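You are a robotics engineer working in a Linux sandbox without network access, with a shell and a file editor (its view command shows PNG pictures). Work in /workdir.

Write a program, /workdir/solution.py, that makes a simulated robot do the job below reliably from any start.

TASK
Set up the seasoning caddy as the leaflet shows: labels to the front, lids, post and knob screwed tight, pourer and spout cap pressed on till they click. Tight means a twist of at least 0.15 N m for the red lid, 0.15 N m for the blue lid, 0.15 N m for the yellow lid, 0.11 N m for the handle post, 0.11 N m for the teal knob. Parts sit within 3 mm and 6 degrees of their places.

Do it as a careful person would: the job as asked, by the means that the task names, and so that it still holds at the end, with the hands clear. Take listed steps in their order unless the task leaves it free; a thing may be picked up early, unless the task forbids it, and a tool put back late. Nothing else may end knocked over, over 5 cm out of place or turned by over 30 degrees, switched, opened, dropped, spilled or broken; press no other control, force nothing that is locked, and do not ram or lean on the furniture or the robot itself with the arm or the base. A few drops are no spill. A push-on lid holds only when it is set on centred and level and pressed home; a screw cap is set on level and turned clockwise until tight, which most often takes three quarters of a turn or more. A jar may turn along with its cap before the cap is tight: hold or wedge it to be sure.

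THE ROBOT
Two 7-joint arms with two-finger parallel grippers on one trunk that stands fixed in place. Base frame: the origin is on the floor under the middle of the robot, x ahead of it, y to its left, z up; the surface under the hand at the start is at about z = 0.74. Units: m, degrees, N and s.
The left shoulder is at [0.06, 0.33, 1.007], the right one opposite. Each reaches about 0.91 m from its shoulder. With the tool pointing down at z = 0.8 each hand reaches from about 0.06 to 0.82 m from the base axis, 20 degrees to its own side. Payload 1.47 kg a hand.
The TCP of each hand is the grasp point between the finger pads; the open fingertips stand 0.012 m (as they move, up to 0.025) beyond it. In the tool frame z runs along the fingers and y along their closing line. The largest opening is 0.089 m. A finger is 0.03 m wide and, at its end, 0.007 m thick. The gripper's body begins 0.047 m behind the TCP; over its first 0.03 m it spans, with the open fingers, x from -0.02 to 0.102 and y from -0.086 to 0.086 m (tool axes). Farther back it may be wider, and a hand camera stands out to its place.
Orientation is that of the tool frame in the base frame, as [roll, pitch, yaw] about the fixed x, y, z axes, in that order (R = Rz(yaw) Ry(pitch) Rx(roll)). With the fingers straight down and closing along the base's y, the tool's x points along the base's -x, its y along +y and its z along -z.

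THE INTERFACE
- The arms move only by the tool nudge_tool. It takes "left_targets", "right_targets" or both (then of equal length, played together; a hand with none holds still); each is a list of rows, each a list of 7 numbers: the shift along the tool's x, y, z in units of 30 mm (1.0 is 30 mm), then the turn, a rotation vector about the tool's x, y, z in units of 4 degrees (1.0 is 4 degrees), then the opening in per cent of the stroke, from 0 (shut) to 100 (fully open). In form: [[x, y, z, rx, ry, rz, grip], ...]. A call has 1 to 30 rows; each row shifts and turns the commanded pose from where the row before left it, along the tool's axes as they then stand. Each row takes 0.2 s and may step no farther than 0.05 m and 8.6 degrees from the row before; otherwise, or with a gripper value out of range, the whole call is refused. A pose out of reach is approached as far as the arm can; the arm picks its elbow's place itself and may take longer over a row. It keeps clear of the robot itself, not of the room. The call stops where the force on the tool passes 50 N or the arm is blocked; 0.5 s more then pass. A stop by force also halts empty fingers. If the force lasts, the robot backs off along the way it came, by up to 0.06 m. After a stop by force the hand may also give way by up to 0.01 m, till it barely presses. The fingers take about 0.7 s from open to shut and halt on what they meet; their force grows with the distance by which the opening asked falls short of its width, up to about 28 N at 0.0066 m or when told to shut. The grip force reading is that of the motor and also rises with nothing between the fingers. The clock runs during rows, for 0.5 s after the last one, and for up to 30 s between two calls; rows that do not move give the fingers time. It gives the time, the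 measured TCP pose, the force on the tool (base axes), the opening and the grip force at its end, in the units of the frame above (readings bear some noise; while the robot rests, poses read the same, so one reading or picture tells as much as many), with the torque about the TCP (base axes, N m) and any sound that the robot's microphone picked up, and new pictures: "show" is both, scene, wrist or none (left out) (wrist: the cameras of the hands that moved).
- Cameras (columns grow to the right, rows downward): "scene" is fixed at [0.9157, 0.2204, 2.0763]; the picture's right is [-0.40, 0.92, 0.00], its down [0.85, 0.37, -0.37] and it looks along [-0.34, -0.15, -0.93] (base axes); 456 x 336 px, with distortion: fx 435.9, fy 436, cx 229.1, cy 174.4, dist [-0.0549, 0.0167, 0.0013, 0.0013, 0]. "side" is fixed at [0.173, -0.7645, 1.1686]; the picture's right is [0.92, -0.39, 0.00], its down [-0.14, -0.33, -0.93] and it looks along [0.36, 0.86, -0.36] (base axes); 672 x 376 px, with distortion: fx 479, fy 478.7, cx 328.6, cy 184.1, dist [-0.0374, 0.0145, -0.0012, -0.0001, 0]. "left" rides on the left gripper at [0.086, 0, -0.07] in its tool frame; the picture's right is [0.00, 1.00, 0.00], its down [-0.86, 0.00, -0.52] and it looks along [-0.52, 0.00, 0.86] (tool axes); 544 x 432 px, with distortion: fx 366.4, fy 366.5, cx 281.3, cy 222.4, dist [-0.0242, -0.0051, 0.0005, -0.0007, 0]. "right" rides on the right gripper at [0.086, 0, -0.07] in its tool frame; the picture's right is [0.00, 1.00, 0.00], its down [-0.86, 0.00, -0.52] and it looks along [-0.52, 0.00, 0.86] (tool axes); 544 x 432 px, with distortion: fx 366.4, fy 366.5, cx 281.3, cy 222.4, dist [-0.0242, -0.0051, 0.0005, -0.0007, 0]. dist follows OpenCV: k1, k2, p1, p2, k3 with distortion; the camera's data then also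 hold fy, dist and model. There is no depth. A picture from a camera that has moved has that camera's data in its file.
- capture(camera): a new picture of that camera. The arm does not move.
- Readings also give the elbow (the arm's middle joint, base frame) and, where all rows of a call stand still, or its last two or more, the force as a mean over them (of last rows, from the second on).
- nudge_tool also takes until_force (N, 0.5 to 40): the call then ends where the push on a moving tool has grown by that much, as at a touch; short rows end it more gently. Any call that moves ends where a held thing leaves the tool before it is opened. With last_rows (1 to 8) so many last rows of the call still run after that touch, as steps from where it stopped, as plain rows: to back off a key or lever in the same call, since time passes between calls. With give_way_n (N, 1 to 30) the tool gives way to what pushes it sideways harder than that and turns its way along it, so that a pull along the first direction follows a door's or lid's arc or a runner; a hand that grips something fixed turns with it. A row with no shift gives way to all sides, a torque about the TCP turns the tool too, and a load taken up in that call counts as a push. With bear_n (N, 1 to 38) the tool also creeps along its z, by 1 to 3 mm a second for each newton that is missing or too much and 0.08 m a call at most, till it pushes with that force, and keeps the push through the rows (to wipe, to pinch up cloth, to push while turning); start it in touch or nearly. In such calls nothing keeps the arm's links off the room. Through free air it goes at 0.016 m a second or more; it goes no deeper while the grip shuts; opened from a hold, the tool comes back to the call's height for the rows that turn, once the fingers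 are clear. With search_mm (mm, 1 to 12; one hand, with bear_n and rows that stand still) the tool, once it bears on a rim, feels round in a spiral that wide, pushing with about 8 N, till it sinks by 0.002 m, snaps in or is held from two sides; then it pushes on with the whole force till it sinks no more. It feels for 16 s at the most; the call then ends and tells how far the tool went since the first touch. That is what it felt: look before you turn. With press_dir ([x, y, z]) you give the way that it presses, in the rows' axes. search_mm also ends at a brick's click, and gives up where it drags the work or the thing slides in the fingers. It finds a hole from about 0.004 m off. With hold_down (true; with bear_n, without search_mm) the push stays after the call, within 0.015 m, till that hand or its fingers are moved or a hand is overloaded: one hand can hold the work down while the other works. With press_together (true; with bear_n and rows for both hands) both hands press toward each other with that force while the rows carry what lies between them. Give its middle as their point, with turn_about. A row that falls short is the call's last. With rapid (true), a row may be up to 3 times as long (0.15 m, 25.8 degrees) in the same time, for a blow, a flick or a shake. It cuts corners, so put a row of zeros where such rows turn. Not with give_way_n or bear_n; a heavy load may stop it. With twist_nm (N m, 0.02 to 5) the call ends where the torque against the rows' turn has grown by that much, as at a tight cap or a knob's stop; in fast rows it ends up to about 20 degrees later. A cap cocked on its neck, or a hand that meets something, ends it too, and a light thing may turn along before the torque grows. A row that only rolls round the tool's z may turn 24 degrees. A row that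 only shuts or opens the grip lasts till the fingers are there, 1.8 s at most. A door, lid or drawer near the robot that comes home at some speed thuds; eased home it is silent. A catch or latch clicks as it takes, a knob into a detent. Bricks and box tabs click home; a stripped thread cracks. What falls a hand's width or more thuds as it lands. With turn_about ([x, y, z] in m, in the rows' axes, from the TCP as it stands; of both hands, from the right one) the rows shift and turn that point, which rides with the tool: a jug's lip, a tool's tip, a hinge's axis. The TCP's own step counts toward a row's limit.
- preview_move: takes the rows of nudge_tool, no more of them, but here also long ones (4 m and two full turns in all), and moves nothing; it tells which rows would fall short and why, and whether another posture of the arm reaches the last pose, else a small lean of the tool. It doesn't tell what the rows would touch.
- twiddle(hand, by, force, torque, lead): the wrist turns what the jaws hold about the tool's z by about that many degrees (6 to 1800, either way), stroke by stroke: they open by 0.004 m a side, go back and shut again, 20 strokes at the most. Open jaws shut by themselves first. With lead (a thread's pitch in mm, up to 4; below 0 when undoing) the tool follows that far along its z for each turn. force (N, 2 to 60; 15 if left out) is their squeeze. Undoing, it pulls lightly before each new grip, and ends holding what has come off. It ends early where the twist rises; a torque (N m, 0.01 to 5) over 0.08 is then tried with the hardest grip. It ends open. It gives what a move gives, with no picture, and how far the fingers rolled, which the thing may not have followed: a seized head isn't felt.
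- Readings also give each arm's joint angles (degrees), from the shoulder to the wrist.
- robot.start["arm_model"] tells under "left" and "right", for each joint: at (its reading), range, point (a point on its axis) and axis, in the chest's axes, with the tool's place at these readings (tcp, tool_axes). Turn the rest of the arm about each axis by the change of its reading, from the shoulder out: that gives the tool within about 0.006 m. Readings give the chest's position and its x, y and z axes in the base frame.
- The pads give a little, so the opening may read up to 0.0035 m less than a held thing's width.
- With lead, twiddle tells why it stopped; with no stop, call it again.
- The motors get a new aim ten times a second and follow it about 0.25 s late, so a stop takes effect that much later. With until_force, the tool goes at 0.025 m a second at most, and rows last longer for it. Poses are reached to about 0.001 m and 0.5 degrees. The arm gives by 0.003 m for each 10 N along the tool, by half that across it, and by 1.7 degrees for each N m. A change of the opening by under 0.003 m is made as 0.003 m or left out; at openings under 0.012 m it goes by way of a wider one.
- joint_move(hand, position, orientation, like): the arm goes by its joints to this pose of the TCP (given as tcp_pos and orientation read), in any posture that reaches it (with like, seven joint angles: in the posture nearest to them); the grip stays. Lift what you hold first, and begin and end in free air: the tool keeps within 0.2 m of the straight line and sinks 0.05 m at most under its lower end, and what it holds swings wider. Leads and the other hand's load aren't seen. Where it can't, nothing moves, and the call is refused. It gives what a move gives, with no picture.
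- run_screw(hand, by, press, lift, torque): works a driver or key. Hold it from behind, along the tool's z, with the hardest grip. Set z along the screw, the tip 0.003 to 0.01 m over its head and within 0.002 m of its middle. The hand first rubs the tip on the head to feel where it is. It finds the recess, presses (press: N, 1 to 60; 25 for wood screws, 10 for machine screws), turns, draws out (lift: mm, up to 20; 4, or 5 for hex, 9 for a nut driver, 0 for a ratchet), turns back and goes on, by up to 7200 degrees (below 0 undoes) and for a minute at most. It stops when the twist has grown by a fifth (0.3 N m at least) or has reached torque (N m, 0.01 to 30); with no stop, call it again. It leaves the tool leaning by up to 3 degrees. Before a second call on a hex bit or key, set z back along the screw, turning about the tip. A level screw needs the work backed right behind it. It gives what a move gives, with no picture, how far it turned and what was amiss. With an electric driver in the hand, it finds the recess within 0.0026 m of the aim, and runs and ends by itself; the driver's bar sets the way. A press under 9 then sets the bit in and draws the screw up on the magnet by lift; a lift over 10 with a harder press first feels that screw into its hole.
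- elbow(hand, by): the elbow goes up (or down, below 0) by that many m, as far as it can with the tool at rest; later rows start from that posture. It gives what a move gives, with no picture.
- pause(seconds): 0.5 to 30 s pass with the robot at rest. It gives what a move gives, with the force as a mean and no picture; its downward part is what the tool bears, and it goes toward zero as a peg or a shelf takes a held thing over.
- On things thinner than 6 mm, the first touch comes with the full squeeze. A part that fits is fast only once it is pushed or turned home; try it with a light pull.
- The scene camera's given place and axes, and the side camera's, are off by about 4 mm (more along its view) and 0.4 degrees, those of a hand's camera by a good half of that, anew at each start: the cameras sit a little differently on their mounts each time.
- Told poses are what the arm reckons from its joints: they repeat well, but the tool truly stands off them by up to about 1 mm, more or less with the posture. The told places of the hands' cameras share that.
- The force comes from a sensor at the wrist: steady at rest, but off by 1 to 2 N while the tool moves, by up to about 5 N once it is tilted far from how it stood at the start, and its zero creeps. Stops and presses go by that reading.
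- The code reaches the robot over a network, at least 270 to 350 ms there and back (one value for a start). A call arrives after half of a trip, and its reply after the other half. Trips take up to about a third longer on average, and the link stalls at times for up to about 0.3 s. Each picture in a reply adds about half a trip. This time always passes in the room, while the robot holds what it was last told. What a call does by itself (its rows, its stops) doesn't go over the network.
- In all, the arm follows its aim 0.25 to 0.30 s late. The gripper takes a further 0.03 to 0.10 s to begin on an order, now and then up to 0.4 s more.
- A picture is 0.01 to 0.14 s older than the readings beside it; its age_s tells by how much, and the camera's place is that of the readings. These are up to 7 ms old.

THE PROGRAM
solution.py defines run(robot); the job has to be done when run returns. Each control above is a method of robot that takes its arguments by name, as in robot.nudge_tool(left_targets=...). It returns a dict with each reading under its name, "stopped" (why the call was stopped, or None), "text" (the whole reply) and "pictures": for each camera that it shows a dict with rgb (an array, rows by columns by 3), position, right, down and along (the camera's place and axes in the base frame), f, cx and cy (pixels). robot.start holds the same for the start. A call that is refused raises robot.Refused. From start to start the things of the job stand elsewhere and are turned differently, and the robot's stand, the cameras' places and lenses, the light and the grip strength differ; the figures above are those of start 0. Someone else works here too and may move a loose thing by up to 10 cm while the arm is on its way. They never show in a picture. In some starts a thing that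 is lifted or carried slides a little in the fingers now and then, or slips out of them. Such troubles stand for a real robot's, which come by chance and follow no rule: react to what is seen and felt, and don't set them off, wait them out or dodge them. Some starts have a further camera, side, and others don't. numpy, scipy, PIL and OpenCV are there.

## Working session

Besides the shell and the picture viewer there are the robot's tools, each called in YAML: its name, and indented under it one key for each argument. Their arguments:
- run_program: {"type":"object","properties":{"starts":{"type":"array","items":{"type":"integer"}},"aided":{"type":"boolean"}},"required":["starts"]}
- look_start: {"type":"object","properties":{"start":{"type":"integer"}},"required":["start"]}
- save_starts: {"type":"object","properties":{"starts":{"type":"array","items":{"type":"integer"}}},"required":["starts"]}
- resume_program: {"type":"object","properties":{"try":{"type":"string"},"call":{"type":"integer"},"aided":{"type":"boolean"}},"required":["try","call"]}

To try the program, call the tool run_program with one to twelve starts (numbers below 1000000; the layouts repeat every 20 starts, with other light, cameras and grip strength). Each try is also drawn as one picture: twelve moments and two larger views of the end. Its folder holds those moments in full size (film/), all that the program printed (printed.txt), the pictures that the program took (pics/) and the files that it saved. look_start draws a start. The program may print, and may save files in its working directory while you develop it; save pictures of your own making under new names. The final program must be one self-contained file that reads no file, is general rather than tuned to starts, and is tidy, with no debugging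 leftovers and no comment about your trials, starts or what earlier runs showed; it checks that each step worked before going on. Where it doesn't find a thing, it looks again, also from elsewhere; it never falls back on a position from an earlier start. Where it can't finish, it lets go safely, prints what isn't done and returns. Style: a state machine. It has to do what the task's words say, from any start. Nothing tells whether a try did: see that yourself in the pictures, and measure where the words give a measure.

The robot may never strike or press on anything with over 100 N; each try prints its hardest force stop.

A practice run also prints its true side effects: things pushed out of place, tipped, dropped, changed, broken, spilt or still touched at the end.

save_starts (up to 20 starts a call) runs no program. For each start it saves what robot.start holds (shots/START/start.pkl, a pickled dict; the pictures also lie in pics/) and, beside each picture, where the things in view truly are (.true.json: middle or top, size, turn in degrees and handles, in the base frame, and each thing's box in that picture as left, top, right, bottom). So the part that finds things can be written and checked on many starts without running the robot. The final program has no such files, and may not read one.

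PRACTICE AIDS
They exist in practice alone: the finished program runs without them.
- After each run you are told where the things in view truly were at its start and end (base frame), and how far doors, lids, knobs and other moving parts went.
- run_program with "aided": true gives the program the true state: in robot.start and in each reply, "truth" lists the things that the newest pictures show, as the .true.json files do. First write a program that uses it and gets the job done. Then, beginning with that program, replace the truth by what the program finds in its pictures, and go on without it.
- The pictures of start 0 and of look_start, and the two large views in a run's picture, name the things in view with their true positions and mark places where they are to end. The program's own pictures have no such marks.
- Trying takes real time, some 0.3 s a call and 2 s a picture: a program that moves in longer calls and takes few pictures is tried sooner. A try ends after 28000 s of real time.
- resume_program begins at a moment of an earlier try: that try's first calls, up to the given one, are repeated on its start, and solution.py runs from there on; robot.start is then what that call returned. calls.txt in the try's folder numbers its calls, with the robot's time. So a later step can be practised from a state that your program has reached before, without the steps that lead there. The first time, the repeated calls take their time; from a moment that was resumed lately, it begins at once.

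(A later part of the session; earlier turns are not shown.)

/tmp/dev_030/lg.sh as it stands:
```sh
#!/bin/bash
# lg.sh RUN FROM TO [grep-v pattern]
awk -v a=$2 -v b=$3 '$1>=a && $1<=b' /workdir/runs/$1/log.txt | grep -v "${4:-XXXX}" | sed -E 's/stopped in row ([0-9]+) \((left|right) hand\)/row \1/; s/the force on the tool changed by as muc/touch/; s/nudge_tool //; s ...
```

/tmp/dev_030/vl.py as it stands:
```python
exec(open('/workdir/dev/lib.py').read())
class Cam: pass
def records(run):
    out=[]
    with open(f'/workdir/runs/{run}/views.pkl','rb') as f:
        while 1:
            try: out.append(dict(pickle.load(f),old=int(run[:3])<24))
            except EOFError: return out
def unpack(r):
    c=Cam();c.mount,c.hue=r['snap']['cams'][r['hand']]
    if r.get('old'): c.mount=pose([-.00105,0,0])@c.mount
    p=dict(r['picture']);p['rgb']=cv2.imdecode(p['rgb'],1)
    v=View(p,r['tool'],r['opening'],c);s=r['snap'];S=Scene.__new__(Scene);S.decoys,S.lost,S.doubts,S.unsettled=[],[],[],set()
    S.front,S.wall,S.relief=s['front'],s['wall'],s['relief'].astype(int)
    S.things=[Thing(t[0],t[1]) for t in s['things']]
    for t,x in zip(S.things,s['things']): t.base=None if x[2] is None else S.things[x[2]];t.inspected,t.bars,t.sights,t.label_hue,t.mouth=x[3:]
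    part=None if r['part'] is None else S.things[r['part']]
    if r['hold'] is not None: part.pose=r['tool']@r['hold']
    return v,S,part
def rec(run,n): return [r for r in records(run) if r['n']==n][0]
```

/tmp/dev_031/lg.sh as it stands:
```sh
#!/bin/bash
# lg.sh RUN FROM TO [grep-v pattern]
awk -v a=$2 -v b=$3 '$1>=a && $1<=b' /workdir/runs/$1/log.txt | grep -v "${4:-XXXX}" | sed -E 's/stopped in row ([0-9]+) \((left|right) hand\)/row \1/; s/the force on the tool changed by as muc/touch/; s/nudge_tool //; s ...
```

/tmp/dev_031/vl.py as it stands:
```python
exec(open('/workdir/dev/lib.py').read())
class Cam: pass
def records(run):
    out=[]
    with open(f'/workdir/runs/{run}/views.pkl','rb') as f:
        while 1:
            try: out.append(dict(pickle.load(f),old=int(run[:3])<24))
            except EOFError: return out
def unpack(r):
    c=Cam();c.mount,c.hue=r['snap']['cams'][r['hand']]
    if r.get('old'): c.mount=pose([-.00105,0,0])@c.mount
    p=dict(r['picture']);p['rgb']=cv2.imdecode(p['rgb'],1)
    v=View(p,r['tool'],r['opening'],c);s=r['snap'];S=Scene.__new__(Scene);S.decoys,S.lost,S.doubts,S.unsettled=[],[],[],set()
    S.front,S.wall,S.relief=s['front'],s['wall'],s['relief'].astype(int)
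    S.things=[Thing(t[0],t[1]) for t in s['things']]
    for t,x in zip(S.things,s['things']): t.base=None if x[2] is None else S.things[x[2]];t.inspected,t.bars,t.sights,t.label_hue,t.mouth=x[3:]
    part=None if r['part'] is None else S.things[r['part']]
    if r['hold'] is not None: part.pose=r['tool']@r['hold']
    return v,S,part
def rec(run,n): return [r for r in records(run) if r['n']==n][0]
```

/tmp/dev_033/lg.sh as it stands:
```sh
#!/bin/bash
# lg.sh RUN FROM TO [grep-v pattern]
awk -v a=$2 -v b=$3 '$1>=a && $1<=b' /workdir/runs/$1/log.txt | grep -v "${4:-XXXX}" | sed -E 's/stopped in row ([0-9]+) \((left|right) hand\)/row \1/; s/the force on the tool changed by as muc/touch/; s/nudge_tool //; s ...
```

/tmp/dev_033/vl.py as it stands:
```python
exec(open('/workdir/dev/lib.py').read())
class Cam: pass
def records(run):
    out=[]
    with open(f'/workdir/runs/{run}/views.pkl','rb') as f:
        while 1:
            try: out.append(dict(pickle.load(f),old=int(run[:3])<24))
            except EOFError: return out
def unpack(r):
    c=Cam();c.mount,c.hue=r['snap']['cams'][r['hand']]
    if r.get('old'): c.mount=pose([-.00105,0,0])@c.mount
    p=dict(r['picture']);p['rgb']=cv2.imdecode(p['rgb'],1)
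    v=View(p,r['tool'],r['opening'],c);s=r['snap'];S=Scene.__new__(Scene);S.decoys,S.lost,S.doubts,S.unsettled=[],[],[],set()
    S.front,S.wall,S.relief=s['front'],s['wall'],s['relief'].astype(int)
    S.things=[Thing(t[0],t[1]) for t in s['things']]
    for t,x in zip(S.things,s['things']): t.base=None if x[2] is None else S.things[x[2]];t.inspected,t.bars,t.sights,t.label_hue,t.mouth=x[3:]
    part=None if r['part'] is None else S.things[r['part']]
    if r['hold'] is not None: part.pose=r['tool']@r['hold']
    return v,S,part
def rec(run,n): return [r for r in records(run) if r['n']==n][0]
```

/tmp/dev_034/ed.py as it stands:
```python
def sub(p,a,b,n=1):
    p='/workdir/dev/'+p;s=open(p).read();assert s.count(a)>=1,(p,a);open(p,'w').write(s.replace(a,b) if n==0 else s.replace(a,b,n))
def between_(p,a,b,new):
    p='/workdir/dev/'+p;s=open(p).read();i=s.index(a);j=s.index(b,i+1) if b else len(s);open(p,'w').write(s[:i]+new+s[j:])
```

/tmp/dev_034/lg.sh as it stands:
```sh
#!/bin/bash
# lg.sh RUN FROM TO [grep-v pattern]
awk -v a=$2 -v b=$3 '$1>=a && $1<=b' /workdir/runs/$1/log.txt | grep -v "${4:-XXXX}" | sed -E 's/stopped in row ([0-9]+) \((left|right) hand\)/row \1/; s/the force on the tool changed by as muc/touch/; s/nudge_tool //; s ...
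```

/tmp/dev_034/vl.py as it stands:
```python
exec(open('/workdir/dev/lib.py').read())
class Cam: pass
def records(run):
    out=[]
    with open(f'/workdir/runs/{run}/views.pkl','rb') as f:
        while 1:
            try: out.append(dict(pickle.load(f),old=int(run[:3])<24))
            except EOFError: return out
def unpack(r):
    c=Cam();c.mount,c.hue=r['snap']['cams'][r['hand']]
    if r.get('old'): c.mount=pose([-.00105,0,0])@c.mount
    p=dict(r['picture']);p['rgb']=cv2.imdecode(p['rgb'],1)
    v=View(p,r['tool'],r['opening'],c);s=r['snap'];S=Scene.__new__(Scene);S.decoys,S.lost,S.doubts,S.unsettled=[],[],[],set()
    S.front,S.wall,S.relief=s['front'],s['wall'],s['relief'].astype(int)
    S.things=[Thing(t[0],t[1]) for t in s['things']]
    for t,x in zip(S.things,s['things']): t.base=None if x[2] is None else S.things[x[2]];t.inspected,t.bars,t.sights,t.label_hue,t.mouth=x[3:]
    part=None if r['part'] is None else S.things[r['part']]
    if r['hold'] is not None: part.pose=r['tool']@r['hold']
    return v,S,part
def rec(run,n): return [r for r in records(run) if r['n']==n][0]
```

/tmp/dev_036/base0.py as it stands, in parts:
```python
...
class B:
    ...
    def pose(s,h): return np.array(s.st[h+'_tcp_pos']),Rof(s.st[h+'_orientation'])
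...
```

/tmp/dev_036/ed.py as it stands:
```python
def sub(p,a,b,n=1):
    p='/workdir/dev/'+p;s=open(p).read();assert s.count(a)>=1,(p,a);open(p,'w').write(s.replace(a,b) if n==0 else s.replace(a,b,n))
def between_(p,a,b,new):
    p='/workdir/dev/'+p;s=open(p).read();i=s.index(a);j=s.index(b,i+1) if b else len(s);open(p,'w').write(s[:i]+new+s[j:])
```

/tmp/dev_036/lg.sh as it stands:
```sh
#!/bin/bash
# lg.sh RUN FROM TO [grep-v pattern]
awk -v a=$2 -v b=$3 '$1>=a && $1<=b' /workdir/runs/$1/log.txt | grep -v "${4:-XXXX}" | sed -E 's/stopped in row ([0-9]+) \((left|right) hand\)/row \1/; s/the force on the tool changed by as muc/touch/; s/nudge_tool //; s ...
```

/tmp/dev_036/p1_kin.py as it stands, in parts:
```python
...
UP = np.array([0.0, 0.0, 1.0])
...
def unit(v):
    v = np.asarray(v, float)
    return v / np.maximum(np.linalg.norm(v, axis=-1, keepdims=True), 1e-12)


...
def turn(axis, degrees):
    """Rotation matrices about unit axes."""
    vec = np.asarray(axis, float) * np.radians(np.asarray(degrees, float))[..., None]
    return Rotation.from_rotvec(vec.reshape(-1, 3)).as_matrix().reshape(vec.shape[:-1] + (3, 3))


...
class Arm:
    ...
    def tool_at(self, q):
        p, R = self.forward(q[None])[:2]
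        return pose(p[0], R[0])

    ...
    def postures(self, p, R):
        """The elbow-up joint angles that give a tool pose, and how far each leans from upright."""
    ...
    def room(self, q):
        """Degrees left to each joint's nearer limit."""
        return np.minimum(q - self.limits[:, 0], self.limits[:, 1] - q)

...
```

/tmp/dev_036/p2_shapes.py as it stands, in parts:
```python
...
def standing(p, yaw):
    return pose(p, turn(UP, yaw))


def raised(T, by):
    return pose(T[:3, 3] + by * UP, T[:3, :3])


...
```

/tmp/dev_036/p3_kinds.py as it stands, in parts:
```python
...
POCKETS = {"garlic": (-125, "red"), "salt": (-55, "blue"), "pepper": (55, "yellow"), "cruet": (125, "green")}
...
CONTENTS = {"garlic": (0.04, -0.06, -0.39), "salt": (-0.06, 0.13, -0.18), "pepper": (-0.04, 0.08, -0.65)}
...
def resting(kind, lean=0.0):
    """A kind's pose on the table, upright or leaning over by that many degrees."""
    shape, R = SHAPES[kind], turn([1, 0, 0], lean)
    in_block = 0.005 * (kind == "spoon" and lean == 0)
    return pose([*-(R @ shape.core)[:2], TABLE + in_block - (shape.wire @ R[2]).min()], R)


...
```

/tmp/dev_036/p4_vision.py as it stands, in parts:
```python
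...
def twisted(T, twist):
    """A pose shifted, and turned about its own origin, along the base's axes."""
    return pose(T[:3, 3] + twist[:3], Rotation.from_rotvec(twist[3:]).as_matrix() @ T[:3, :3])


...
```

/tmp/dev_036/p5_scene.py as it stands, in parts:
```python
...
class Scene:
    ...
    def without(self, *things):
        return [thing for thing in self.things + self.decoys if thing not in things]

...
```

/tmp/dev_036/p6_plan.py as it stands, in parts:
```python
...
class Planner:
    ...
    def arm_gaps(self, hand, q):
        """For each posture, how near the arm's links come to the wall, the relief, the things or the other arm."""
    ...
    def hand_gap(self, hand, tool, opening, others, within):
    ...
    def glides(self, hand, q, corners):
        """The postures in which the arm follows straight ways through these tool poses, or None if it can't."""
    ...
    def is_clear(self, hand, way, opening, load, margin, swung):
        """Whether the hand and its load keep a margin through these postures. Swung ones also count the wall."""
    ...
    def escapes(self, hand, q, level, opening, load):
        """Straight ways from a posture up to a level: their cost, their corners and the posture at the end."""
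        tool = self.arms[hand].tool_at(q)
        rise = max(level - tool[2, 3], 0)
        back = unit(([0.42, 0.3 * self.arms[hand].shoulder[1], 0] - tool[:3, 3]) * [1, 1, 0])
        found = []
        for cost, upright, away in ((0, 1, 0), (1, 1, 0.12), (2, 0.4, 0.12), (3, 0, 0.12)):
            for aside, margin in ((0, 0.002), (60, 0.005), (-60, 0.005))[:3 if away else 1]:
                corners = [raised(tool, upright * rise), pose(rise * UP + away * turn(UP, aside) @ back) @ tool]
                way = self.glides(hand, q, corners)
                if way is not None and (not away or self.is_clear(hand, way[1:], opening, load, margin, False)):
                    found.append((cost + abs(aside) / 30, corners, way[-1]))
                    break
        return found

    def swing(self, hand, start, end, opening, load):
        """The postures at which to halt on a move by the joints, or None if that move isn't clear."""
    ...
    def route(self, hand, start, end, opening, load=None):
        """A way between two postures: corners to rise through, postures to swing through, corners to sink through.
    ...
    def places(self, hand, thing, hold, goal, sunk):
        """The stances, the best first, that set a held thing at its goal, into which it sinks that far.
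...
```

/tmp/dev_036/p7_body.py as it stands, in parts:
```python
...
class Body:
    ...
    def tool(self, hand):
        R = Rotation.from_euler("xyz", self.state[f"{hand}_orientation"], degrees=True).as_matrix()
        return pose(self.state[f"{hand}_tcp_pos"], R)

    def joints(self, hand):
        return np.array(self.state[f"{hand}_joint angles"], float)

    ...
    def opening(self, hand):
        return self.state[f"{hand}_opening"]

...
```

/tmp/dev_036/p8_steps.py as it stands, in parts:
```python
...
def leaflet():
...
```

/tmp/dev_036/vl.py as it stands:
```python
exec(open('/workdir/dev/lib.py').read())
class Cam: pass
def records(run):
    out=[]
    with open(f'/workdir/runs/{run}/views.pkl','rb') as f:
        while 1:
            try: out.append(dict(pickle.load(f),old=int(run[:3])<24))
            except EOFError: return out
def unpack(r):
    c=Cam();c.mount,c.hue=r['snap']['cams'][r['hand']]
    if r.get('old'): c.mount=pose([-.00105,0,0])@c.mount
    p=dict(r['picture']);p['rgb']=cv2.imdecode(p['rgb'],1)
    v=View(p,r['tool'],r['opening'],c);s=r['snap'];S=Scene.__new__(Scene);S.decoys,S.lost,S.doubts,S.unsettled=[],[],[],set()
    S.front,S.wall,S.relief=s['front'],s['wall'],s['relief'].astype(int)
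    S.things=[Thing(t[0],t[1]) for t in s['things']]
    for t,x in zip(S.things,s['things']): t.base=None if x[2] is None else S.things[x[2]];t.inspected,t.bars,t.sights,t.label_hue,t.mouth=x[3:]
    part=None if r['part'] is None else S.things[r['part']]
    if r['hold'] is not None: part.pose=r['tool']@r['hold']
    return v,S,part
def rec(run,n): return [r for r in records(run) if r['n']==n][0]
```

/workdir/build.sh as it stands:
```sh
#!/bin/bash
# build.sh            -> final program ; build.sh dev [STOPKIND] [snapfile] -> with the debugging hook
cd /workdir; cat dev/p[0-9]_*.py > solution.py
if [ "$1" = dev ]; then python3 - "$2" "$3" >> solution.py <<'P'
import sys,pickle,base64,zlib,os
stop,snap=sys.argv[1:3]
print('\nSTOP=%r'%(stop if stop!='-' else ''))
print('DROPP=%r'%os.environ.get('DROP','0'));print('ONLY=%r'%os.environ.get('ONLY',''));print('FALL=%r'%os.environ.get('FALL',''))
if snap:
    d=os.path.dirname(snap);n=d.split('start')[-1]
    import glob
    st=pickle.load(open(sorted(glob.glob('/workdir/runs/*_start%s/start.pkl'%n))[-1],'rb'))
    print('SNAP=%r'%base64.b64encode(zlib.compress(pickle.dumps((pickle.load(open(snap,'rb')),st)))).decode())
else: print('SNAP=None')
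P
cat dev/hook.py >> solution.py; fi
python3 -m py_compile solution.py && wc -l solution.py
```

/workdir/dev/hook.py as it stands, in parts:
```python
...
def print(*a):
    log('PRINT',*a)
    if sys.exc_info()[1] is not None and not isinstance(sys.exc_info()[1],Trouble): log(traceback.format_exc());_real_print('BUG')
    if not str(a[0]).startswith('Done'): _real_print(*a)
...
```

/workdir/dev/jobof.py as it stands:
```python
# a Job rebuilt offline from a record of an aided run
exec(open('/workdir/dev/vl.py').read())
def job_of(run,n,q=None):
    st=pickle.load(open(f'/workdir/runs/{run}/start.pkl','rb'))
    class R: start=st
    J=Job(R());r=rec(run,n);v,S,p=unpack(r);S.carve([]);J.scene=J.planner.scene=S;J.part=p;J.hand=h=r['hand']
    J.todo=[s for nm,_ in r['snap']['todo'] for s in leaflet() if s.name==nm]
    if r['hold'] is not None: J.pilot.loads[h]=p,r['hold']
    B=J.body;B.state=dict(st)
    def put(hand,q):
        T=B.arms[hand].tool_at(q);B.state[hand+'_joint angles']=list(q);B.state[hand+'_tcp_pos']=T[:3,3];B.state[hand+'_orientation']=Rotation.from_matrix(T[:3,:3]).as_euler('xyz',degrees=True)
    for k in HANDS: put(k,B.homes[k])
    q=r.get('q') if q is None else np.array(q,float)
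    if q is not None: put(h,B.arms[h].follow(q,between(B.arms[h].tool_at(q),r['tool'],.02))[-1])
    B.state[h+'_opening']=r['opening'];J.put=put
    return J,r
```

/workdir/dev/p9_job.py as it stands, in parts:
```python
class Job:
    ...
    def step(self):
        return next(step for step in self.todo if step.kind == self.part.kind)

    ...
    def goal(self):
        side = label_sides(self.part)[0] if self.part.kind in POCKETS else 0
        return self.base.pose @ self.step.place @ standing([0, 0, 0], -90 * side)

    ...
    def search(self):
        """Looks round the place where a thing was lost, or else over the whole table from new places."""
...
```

resume_program:
  try: "037_start214"
  call: 114
  aided: true

```text
start 214: the program ran to its end; ended at 244 s after 0 calls; force stops 0; side effects: caddy garlic is still touched; picture: runs/038_start214/film.png
truly, at the start (base frame, m): bamboo caddy base middle [0.491, 0.021, 0.769], turned -103.0 degrees; garlic shaker middle [0.275, 0.491, 0.783], turned 47.0 degrees; sifter top middle [0.433, 0.229, 0.748], turned 109.0 degrees; salt shaker middle [0.45, 0.356, 0.783], turned -20.0 degrees; sifter top middle [0.318, -0.017, 0.748], turned -149.0 degrees; pepper shaker middle [0.358, 0.286, 0.783], turned -104.0 degrees; sifter top middle [0.332, 0.132, 0.748], turned 48.0 degrees; oyster sauce cruet middle [0.27, 0.298, 0.796], turned -155.0 degrees; teal spice spoon middle [0.374, -0.307, 0.802], turned -73.0 degrees; red lid middle [0.343, 0.057, 0.752], turned 99.0 degrees; blue lid middle [0.248, 0.04, 0.752], turned -72.0 degrees; yellow lid middle [0.264, 0.206, 0.752], turned -79.0 degrees; green pourer middle [0.352, -0.09, 0.759], turned -94.0 degrees; black spout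 cap middle [0.244, -0.082, 0.749], turned 145.0 degrees; handle post middle [0.521, -0.229, 0.811], turned -91.0 degrees; teal knob middle [0.333, -0.156, 0.757], turned -91.0 degrees
truly, at the end (base frame, m): bamboo caddy base middle [0.491, 0.021, 0.769], turned -103.0 degrees; garlic shaker middle [0.275, 0.492, 0.856], turned 47.0 degrees; sifter top middle [0.433, 0.229, 0.748], turned 109.0 degrees; salt shaker middle [0.504, 0.075, 0.793], turned -103.0 degrees; sifter top middle [0.318, -0.017, 0.748], turned -149.0 degrees; pepper shaker middle [0.478, -0.033, 0.793], turned -104.0 degrees; sifter top middle [0.332, 0.132, 0.748], turned 48.0 degrees; oyster sauce cruet middle [0.27, 0.298, 0.796], turned -155.0 degrees; teal spice spoon middle [0.374, -0.307, 0.802], turned -73.0 degrees; red lid middle [0.343, 0.057, 0.752], turned 99.0 degrees; blue lid middle [0.248, 0.04, 0.752], turned -72.0 degrees; yellow lid middle [0.264, 0.206, 0.752], turned -79.0 degrees; green pourer middle [0.352, -0.09, 0.759], turned -94.0 degrees; black spout cap middle [0.244, -0.082, 0.749], turned 145.0 degrees; handle post middle [0.521, -0.229, 0.811], turned -91.0 degrees; teal knob middle [0.333, -0.156, 0.757], turned -91.0 degrees
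[-68.7, -53.7, 38.7, 169.8, 37.9, 52.0, 163.7] [0.2741, 0.4908, 0.8781] [179.9, 10.2, -133.1]
```

```bash
cd /workdir; ./build.sh
```

```text
2305 solution.py
```

```bash
cd /workdir; export OMP_NUM_THREADS=1 OPENBLAS_NUM_THREADS=1; cat > dev/tdrift.py <<'E'
# offline: is there still a way on from each recorded hold if the elbow has drifted?
exec(open('/workdir/dev/jobof.py').read())
import re,time
k,n=map(int,sys.argv[1:3]);bad=tot=0;t0=time.time()
runs=sorted(os.path.basename(d) for p in ('029*','032*','033*','037*') for d in glob.glob('/workdir/runs/'+p))[k::n]
for run in runs:
    L=open(f'/workdir/runs/{run}/log.txt').read().splitlines();R={r['n']:r for r in records(run)};rec=lambda run,n:R[n];q=None
    for l in L:
        m=re.search(r' approach .* q \[(.*)\]',l)
        if m: q=np.array(m.group(1).split(),float)
        w=l.split()
        if len(w)>3 and w[2]=='carry' and q is not None and int(w[0]) in R and R[int(w[0])]['state']=='grasp':
            q0,q=q,None
            if R[int(w[0])]['hold'] is None: continue
            try: J,r=job_of(run,int(w[0]),q0)
            except TypeError: continue
            B,P,h=J.body,J.planner,J.hand;load=J.pilot.loads[h];T=B.tool(h);q1=B.joints(h);op=B.opening(h)
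            if P.hand_gap(h,T,op,J.scene.without(J.part),.03)>.025 and B.arms[h].room(q1).min()>30 and P.arm_gaps(h,q1[None])[0]>.04: continue
            Q=B.arms[h].postures(T[:3,3],T[:3,:3])[0];d=Q-q1;far=np.abs(d).max(axis=1);Q=Q[far<13];d=d[far<13]
            if not len(Q): continue
            j=np.abs(d).max(axis=0).argmax();pl=P.places(h,J.part,J.hold,J.goal(),J.step.sunk)[:1]
            for qq in (Q[d[:,j].argmin()],Q[d[:,j].argmax()]):
                J.put(h,qq);tot+=1
                if not any(P.route(h,qq,e,op,load) for e in [s.q for s in pl]+[B.homes[h]]): bad+=1;print(run,w[0],J.part.kind,q1.round(),qq.round(),'gaps %.3f %.3f'%(P.hand_gap(h,T,op,J.scene.without(J.part),.05),P.arm_gaps(h,qq[None])[0]),flush=True)
print(bad,'of',tot,time.time()-t0)
E
timeout 560 python3 dev/tdrift.py 0 2 > /tmp/o0 2>&1 & timeout 560 python3 dev/tdrift.py 1 2 > /tmp/o1 2>&1; wait; cat /tmp/o0 /tmp/o1
```

```text
0 of 218 66.98781108856201
037_start214 114 garlic [-77. -59.  47. 169.  47.  58. 157.] [-67. -53.  37. 170.  36.  51. 165.] gaps 0.007 0.044
1 of 220 67.15232348442078
```

```bash
cd /workdir; export OMP_NUM_THREADS=1 OPENBLAS_NUM_THREADS=1; cat > /tmp/e.py <<'E'
exec(open('/workdir/dev/ed.py').read())
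sub('p6_plan.py','((0, 1, 0), (1, 1, 0.12), (2, 0.4, 0.12), (3, 0, 0.12)):','((0, 1, 0), (1, 1, 0.12), (2, 0.4, 0.12), (3, 0, 0.12), (4, 0.7, 0.05)):')
E
python3 /tmp/e.py; cat > /tmp/p2.py <<'E'
exec(open('/workdir/dev/jobof.py').read())
import time
for q in ([-68.7,-53.7,38.7,169.8,37.9,52.0,163.7],[-67,-53,37,170,36,51,165],[-63,-50,33,170,33,49,169]):
    J,r=job_of('037_start214',114,q);B,P,h=J.body,J.planner,'left'
    load=J.pilot.loads[h];w=B.opening(h);print(B.joints(h))
    pl=P.places(h,J.part,J.hold,J.goal(),J.step.sunk)
    for lv in (.88,.95,1.05):
        print('  ',lv,[(c,q.round().tolist()[6],round(P.hand_gap(h,B.arms[h].tool_at(q),w,J.scene.without(J.part),.1),3)) for c,_,q in P.escapes(h,B.joints(h),lv,w,load)])
    for e in (pl[0].q,B.homes[h]):
        t=time.time();x=P.route(h,B.joints(h),e,w,load);print('  route',x and [u[:3,3] for u in x[0]],time.time()-t)
E
python3 /tmp/p2.py
```

```text
[-68.7  -53.66  38.66 169.83  37.94  51.97 163.66]
   0.88 [(0.0, 164.0, np.float64(0.007)), (6.0, 169.0, np.float64(0.015))]
   0.95 [(0.0, 164.0, np.float64(0.007)), (6.0, 170.0, np.float64(0.015))]
   1.05 [(0.0, 165.0, np.float64(0.007)), (6.0, 171.0, np.float64(0.016))]
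  route None 1.2837181091308594
  route None 1.2581851482391357
[-67.06 -52.75  36.98 170.03  36.11  51.01 165.04]
   0.88 [(0.0, 165.0, np.float64(0.007)), (6.0, 171.0, np.float64(0.015))]
   0.95 [(0.0, 166.0, np.float64(0.007))]
   1.05 [(0.0, 167.0, np.float64(0.007))]
  route None 1.2063961029052734
  route None 1.1580016613006592
[-63.33 -50.91  33.   170.45  31.81  49.08 168.26]
   0.88 [(0.0, 168.0, np.float64(0.007))]
   0.95 [(0.0, 169.0, np.float64(0.007))]
   1.05 [(0.0, 169.0, np.float64(0.007))]
  route None 1.131009817123413
  route None 1.0675983428955078
```

```bash
cd /workdir; export OMP_NUM_THREADS=1 OPENBLAS_NUM_THREADS=1; cat > /tmp/e.py <<'E'
exec(open('/workdir/dev/ed.py').read())
between_('p6_plan.py','    def escapes(','    def swing(','''    def escapes(self, hand, q, level, opening, load):
        """Straight ways from a posture up to a level: their cost, their corners and the posture at the end.

        On a way aside, a wrist that is near its limit may also unwind."""
        arm, tool = self.arms[hand], self.arms[hand].tool_at(q)
        rise = max(level - tool[2, 3], 0)
        back = unit(([0.42, 0.3 * arm.shoulder[1], 0] - tool[:3, 3]) * [1, 1, 0])
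        unwind = math.radians(np.clip(q[6], -145, 145) - q[6]) * arm.axes[6, 2]
        asides = [(aside, roll) for roll in dict.fromkeys((0, unwind)) for aside in (0, 60, -60)]
        found = []
        for cost, upright, away in ((0, 1, 0), (1, 1, 0.12), (2, 0.4, 0.12), (3, 0, 0.12)):
            for aside, roll in asides if away else asides[:1]:
                shift, margin = rise * UP + away * turn(UP, aside) @ back, 0.005 if aside or roll else 0.002
                corners = [raised(tool, upright * rise), twisted(tool, np.r_[shift, roll * UP])]
                way = self.glides(hand, q, corners)
                if way is not None and (not away or self.is_clear(hand, way[1:], opening, load, margin, False)):
                    found.append((cost + abs(aside) / 30 + abs(roll), corners, way[-1]))
                    break
        return found

''')
E
python3 /tmp/e.py; python3 /tmp/p2.py; sed -n 48,60p dev/p1_kin.py
```

```text
[-68.7  -53.66  38.66 169.83  37.94  51.97 163.66]
   0.88 [(0.0, 164.0, np.float64(0.007)), (np.float64(1.325660441621005), 167.0, np.float64(0.047)), (np.float64(2.3256604416210047), 167.0, np.float64(0.047)), (np.float64(3.3256604416210047), 167.0, np.float64(0.047))]
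   0.95 [(0.0, 164.0, np.float64(0.007)), (np.float64(1.325660441621005), 165.0, np.float64(0.047)), (np.float64(2.3256604416210047), 166.0, np.float64(0.047)), (np.float64(3.3256604416210047), 166.0, np.float64(0.047))]
   1.05 [(0.0, 165.0, np.float64(0.007)), (np.float64(1.325660441621005), 164.0, np.float64(0.047)), (np.float64(2.3256604416210047), 165.0, np.float64(0.047)), (np.float64(3.3256604416210047), 166.0, np.float64(0.047))]
  route [array([0.27, 0.49, 0.88]), array([0.32, 0.38, 0.88])] 0.17044663429260254
  route [array([0.27, 0.49, 0.97]), array([0.32, 0.38, 0.97])] 0.13808393478393555
[-67.06 -52.75  36.98 170.03  36.11  51.01 165.04]
   0.88 [(0.0, 165.0, np.float64(0.007)), (np.float64(1.349833798850875), 167.0, np.float64(0.046)), (np.float64(2.349833798850875), 167.0, np.float64(0.046)), (np.float64(3.349833798850875), 167.0, np.float64(0.046))]
   0.95 [(0.0, 166.0, np.float64(0.007)), (np.float64(1.349833798850875), 165.0, np.float64(0.046)), (np.float64(2.349833798850875), 166.0, np.float64(0.046)), (np.float64(3.349833798850875), 166.0, np.float64(0.046))]
   1.05 [(0.0, 167.0, np.float64(0.007)), (np.float64(1.349833798850875), 164.0, np.float64(0.046)), (np.float64(2.349833798850875), 165.0, np.float64(0.046)), (np.float64(3.349833798850875), 166.0, np.float64(0.046))]
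  route [array([0.27, 0.49, 0.88]), array([0.32, 0.38, 0.88])] 0.15781521797180176
  route [array([0.27, 0.49, 0.97]), array([0.32, 0.38, 0.97])] 0.1260678768157959
[-63.33 -50.91  33.   170.45  31.81  49.08 168.26]
   0.88 [(0.0, 168.0, np.float64(0.007)), (np.float64(1.406021673501162), 167.0, np.float64(0.045)), (np.float64(2.406021673501162), 167.0, np.float64(0.045)), (np.float64(3.406021673501162), 167.0, np.float64(0.045))]
   0.95 [(0.0, 169.0, np.float64(0.007)), (np.float64(1.406021673501162), 165.0, np.float64(0.045)), (np.float64(2.406021673501162), 166.0, np.float64(0.045)), (np.float64(3.406021673501162), 166.0, np.float64(0.045))]
   1.05 [(0.0, 169.0, np.float64(0.007)), (np.float64(1.406021673501162), 164.0, np.float64(0.045)), (np.float64(2.406021673501162), 165.0, np.float64(0.045)), (np.float64(3.406021673501162), 166.0, np.float64(0.045))]
  route [array([0.27, 0.49, 0.88]), array([0.32, 0.38, 0.88])] 0.1585860252380371
  route [array([0.27, 0.49, 0.97]), array([0.32, 0.38, 0.97])] 0.1257030963897705

def pointing_down(yaw, pitch=0.0, roll=0.0):
    """Tool axes with the camera toward `yaw`; pitch leans the hand back from the camera, roll sideways."""
    return turn(UP, yaw) @ turn([0, 1, 0], -np.asarray(pitch)) @ turn([1, 0, 0], 180.0 + np.asarray(roll))


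class Arm:
    """Kinematics of one arm, from the model that the robot tells."""

    SQUARE = np.array([0.0, 0.0, 0.0, 90.0, 0.0, 90.0, 0.0])
    # Link, place from the shoulder in the square posture, radius.
    BALLS = np.array([
        (2, 0, -.07, 0, .055), (2, 0, -.07, .11, .055), (2, 0, 0, .13, .055), (3, 0, 0, .21, .05),
```

```bash
cd /workdir; export OMP_NUM_THREADS=1 OPENBLAS_NUM_THREADS=1; ls runs/037_start212/snap*; sed -n 415,437p runs/036_start212/calls.txt | tr '\n' ';'; cat > /tmp/mk.py <<'E'
exec(open('/workdir/dev/vl.py').read())
f=sorted(glob.glob('runs/037_start212/snap*.pkl'))[-2];s=pickle.load(open(f,'rb'));print(f,s['todo'],s['grips'])
T=[list(t) for t in s['things']];ix=lambda k:[i for i,t in enumerate(T) if t[0]==k]
for j,k in enumerate(CONTENTS):
    b=ix(k)[0]
    for i,z in ((ix('sifter')[j],.078),(ix(POCKETS[k][1]+' lid')[0],.075)): T[i][1]=T[b][1]@pose([0,0,z]);T[i][2]=b
s['things']=[tuple(t) for t in T];s['todo']=[(x.name,0) for x in leaflet() if x.kind=='cap'];s['n']=433;s['grips']['right']=100.0;s['grips']['left']=72.0
i=ix('cap')[0];t=list(s['things'][i]);t[1]=standing([.45,-.13,0],0)@resting('cap');t[3]=False;s['things'][i]=tuple(t)
pickle.dump(s,open('runs/037_start212/snapX.pkl','wb'))
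E
python3 /tmp/mk.py; ./build.sh dev - runs/037_start212/snapX.pkl
```

```text
runs/037_start212/snap057.pkl
runs/037_start212/snap098.pkl
runs/037_start212/snap135.pkl
runs/037_start212/snap156.pkl
runs/037_start212/snap182.pkl
runs/037_start212/snap220.pkl
runs/037_start212/snap264.pkl
415 960.6 s joint_move;416 963.7 s nudge_tool;417 964.8 s nudge_tool;418 968.8 s nudge_tool;419 970.3 s nudge_tool;420 972.5 s joint_move;421 973.6 s nudge_tool;422 977.0 s nudge_tool;423 978.0 s nudge_tool;424 979.5 s nudge_tool;425 982.7 s nudge_tool;426 984.2 s nudge_tool;427 985.3 s nudge_tool;428 987.5 s nudge_tool;429 988.6 s nudge_tool;430 991.4 s nudge_tool;431 993.3 s joint_move;432 995.0 s nudge_tool;433 996.4 s nudge_tool;434 998.0 s nudge_tool;435 999.7 s nudge_tool;436 1001.6 s joint_move;437 1002.9 s nudge_tool;runs/037_start212/snap220.pkl [('cap on the pourer', 0)] {'left': 61.82432432432432, 'right': 50.0}
2472 solution.py
```

resume_program:
  try: "036_start212"
  call: 433
  aided: true

```text
start 212: the program ran to its end; ended at 1182 s after 88 calls; force stops 0; side effects: none; picture: runs/039_start212/film.png
truly, at the start (base frame, m): bamboo caddy base middle [0.52, 0.032, 0.769], turned -82.0 degrees; garlic shaker middle [0.441, 0.509, 0.783], turned -111.0 degrees; sifter top middle [0.327, 0.494, 0.748], turned 82.0 degrees; salt shaker middle [0.391, 0.381, 0.783], turned 20.0 degrees; sifter top middle [0.277, -0.219, 0.748], turned 178.0 degrees; pepper shaker middle [0.567, 0.317, 0.783], turned -160.0 degrees; sifter top middle [0.468, 0.3, 0.748], turned 75.0 degrees; oyster sauce cruet middle [0.496, 0.43, 0.796], turned 101.0 degrees; teal spice spoon middle [0.412, -0.276, 0.802], turned -85.0 degrees; red lid middle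 [0.402, -0.012, 0.752], turned -98.0 degrees; blue lid middle [0.305, 0.027, 0.752], turned 61.0 degrees; yellow lid middle [0.379, 0.122, 0.752], turned -92.0 degrees; green pourer middle [0.389, -0.079, 0.759], turned -75.0 degrees; black spout cap middle [0.338, -0.12, 0.749], turned -72.0 degrees; handle post middle [0.581, -0.22, 0.811], turned -99.0 degrees; teal knob middle [0.375, -0.18, 0.757], turned -71.0 degrees
truly, at the end (base frame, m): bamboo caddy base middle [0.52, 0.032, 0.769], turned -82.0 degrees; garlic shaker middle [0.502, 0.156, 0.793], turned -84.0 degrees; sifter top middle [0.512, 0.087, 0.836], turned 88.0 degrees; salt shaker middle [0.512, 0.087, 0.793], turned -84.0 degrees; sifter top middle [0.528, -0.022, 0.836], turned -117.0 degrees; pepper shaker middle [0.528, -0.022, 0.793], turned -84.0 degrees; sifter top middle [0.502, 0.156, 0.836], turned 50.0 degrees; oyster sauce cruet middle [0.539, -0.092, 0.806], turned -82.0 degrees; teal spice spoon middle [0.412, -0.276, 0.802], turned -85.0 degrees; red lid middle [0.502, 0.156, 0.836], turned 68.0 degrees; blue lid middle [0.512, 0.087, 0.836], turned -127.0 degrees; yellow lid middle [0.528, -0.022, 0.836], turned 22.0 degrees; green pourer middle [0.539, -0.092, 0.869], turned -69.0 degrees; black spout cap middle [0.539, -0.092, 0.885], turned -71.0 degrees; handle post middle [0.581, -0.22, 0.811], turned -99.0 degrees; teal knob middle [0.376, -0.181, 0.757], turned -71.0 degrees
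The caddy is set up.
```

```bash
cd /workdir; ./build.sh; dev/lg.sh 039_start212 0 2000 | head -90
```

```text
2310 solution.py
 433 996 choose 
 433 996 inspect cap 
 437 1004 reorient cap 1 0.74 axis 0 err [-0.6 -0.9 0. ] tilt 0.0/180.0 dyaw -0.0 [137.0]
 441 1017 reorient cap 2 0.57 axis 0 err [-1.8 3. 0. ] tilt 0.0/180.0 dyaw -0.0 [137.0]
 441 1017 refit cap 0.57 shown 0.94 moved [ 0. -0.] err [-1.8 3. -3.2] tilt 180.0/180.0
 441 1017 plan cap 
 441 1017 approach cap right tilt 0 yaw -180 q [ 17. 9. 9. 134. -3. 37. -151.]
 445 1029 refit knob 0.56 shown 0.30 moved [ 2.8 -4.1] err [ 2.3 -3.3 -0.1]
 445 1029 refit cap 0.75 shown 0.51 moved [ 2.8 -3.8] err [ 1. -0.8 -3.2] tilt 180.0/180.0
 447 1034 refit knob 0.63 shown 0.26 moved [-2.3 3.3] err [-0. 0. -0.1]
 447 1034 refit cap 0.52 shown 0.47 moved [0.4 0.8] err [ 1.4 -0. -3.2] tilt 180.0/180.0
 447 1034 refit cap 0.52 shown 0.47 moved [ 0.2 -0.1] err [ 1.6 -0.1 -3.2] tilt 180.0/180.0
 449 1038 {'until_force': 4.0} z 0.7746 op 0.0355 F [0. 0. 2.]
 449 1038 grasp cap right
 453 1044 hold off 0.0 x 0.0 z 16.0 err [ 1.9 -0.5 -3.5] tilt 180.0/180.0
 453 1044 hand_over cap right
 459 1061 hold off 0.0 x 0.0 z 16.0 err [-2.1 3. 1.5] tilt 90.0/90.0
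 461 1070 {'until_force': 4} z 1.0306 op 0.0352 F [-0. 1. 0.]
 465 1080 MISS [-0.9 -0.1 -1.1]
 469 1089 carry cap left
 472 1098 set_down cap left tilt 0 yaw -24 q [ 44. 14. 2. 129. -1. 37. 24.]
 473 1099 hold off 4.2 x 3.9 z 36.7 err [ 2.2 -0.9 4.2] tilt 0.9/1.0
 473 1099 choose cap left
 473 1099 carry cap left
 476 1103 set_down cap left tilt 1 yaw -24 q [ 42. 14. 5. 128. -1. 39. 24.]
 477 1104 hold off 0.0 x 3.9 z 36.7 err [ 2.3 -1.1 4.1] tilt 0.3/1.0
 478 1107 {'until_force': 4.0} row 8: touchh z 0.7817 op 0.0181 F [-0. 0. 0.]
 481 1111 refit cap 0.71 shown 0.48 moved [-3.3 1.5] err [-0.5 1. -0. ]
 481 1111 choose cap left
 481 1111 inspect cap left
 481 1111 plan cap left
 481 1111 approach cap right tilt 0 yaw 126 q [ 46. 10. -1. 132. 0. 38. -81.]
 488 1124 refit cap 0.85 shown 0.49 moved [ 0.7 -2.3] err [ 0.1 -1.3 -0. ]
 490 1128 refit cap 0.73 shown 0.48 moved [0.2 0.9] err [ 0.3 -0.4 -0. ]
 490 1128 refit cap 0.73 shown 0.48 moved [ 0. -0.] err [ 0.3 -0.4 -0. ]
 492 1133 {'until_force': 4.0} z 0.7693 op 0.0355 F [0. 1. 2.]
 492 1133 grasp cap right
 496 1138 hold off 0.0 x -0.1 z 29.3 err [ 0.4 -0.7 -0.3]
 496 1138 carry cap right
 499 1144 seat cap right tilt 0 yaw 96 q [ 21. 13. 6. 104. -1. 63. -69.]
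 500 1145 hold off 0.0 x -0.1 z 29.3 err [ 0.5 -1.3 0.1] tilt 0.1/0.0
 500 1145 refit pourer 0.57 shown 0.42 moved [0.5 0.2] err [-0.7 -0.4 -0. ]
 502 1151 {'until_force': 5} z 0.9046 op 0.0177 F [ 1. -1. 4.]
 502 1151 MISS [ 0. -0.5 2.3]
 502 1151 settle cap right
 504 1154 come_over cap right
 504 1154 approach cap right tilt 0 yaw 66 q [ 23. 13. 4. 103. -1. 65. -39.]
 510 1162 refit cap 0.55 shown 0.49 moved [0.2 0.1] err [-0.1 -0.5 -0. ]
 511 1164 press cap right
 513 1169 {'until_force': 4.0} row 12: the force on the tool changed by as mu z 0.9219 op 0.0000 F [0. 1. 2.]
 514 1171 {'bear_n': 15} ['heard: snap'] z 0.9208 op 0.0000 F [-2. -1. 15.]
 515 1173 MISS [-1.7 -0.2 -8.7]
 516 1174 MISS [ 0.5 -1. -0.5]
 518 1177 tick_off cap right
 518 1177 PRINT Done: cap on the pourer.
 518 1177 choose right
 518 1177 finish right
 521 1182 PRINT The caddy is set up.
```

```bash
cd /workdir; ./build.sh; awk 'length>120' solution.py; grep -c "pickle\|open(" solution.py; cp solution.py /tmp/sol_040.py; rm -rf /tmp/dev_040; cp -r dev /tmp/dev_040
```

```text
2310 solution.py
0
```

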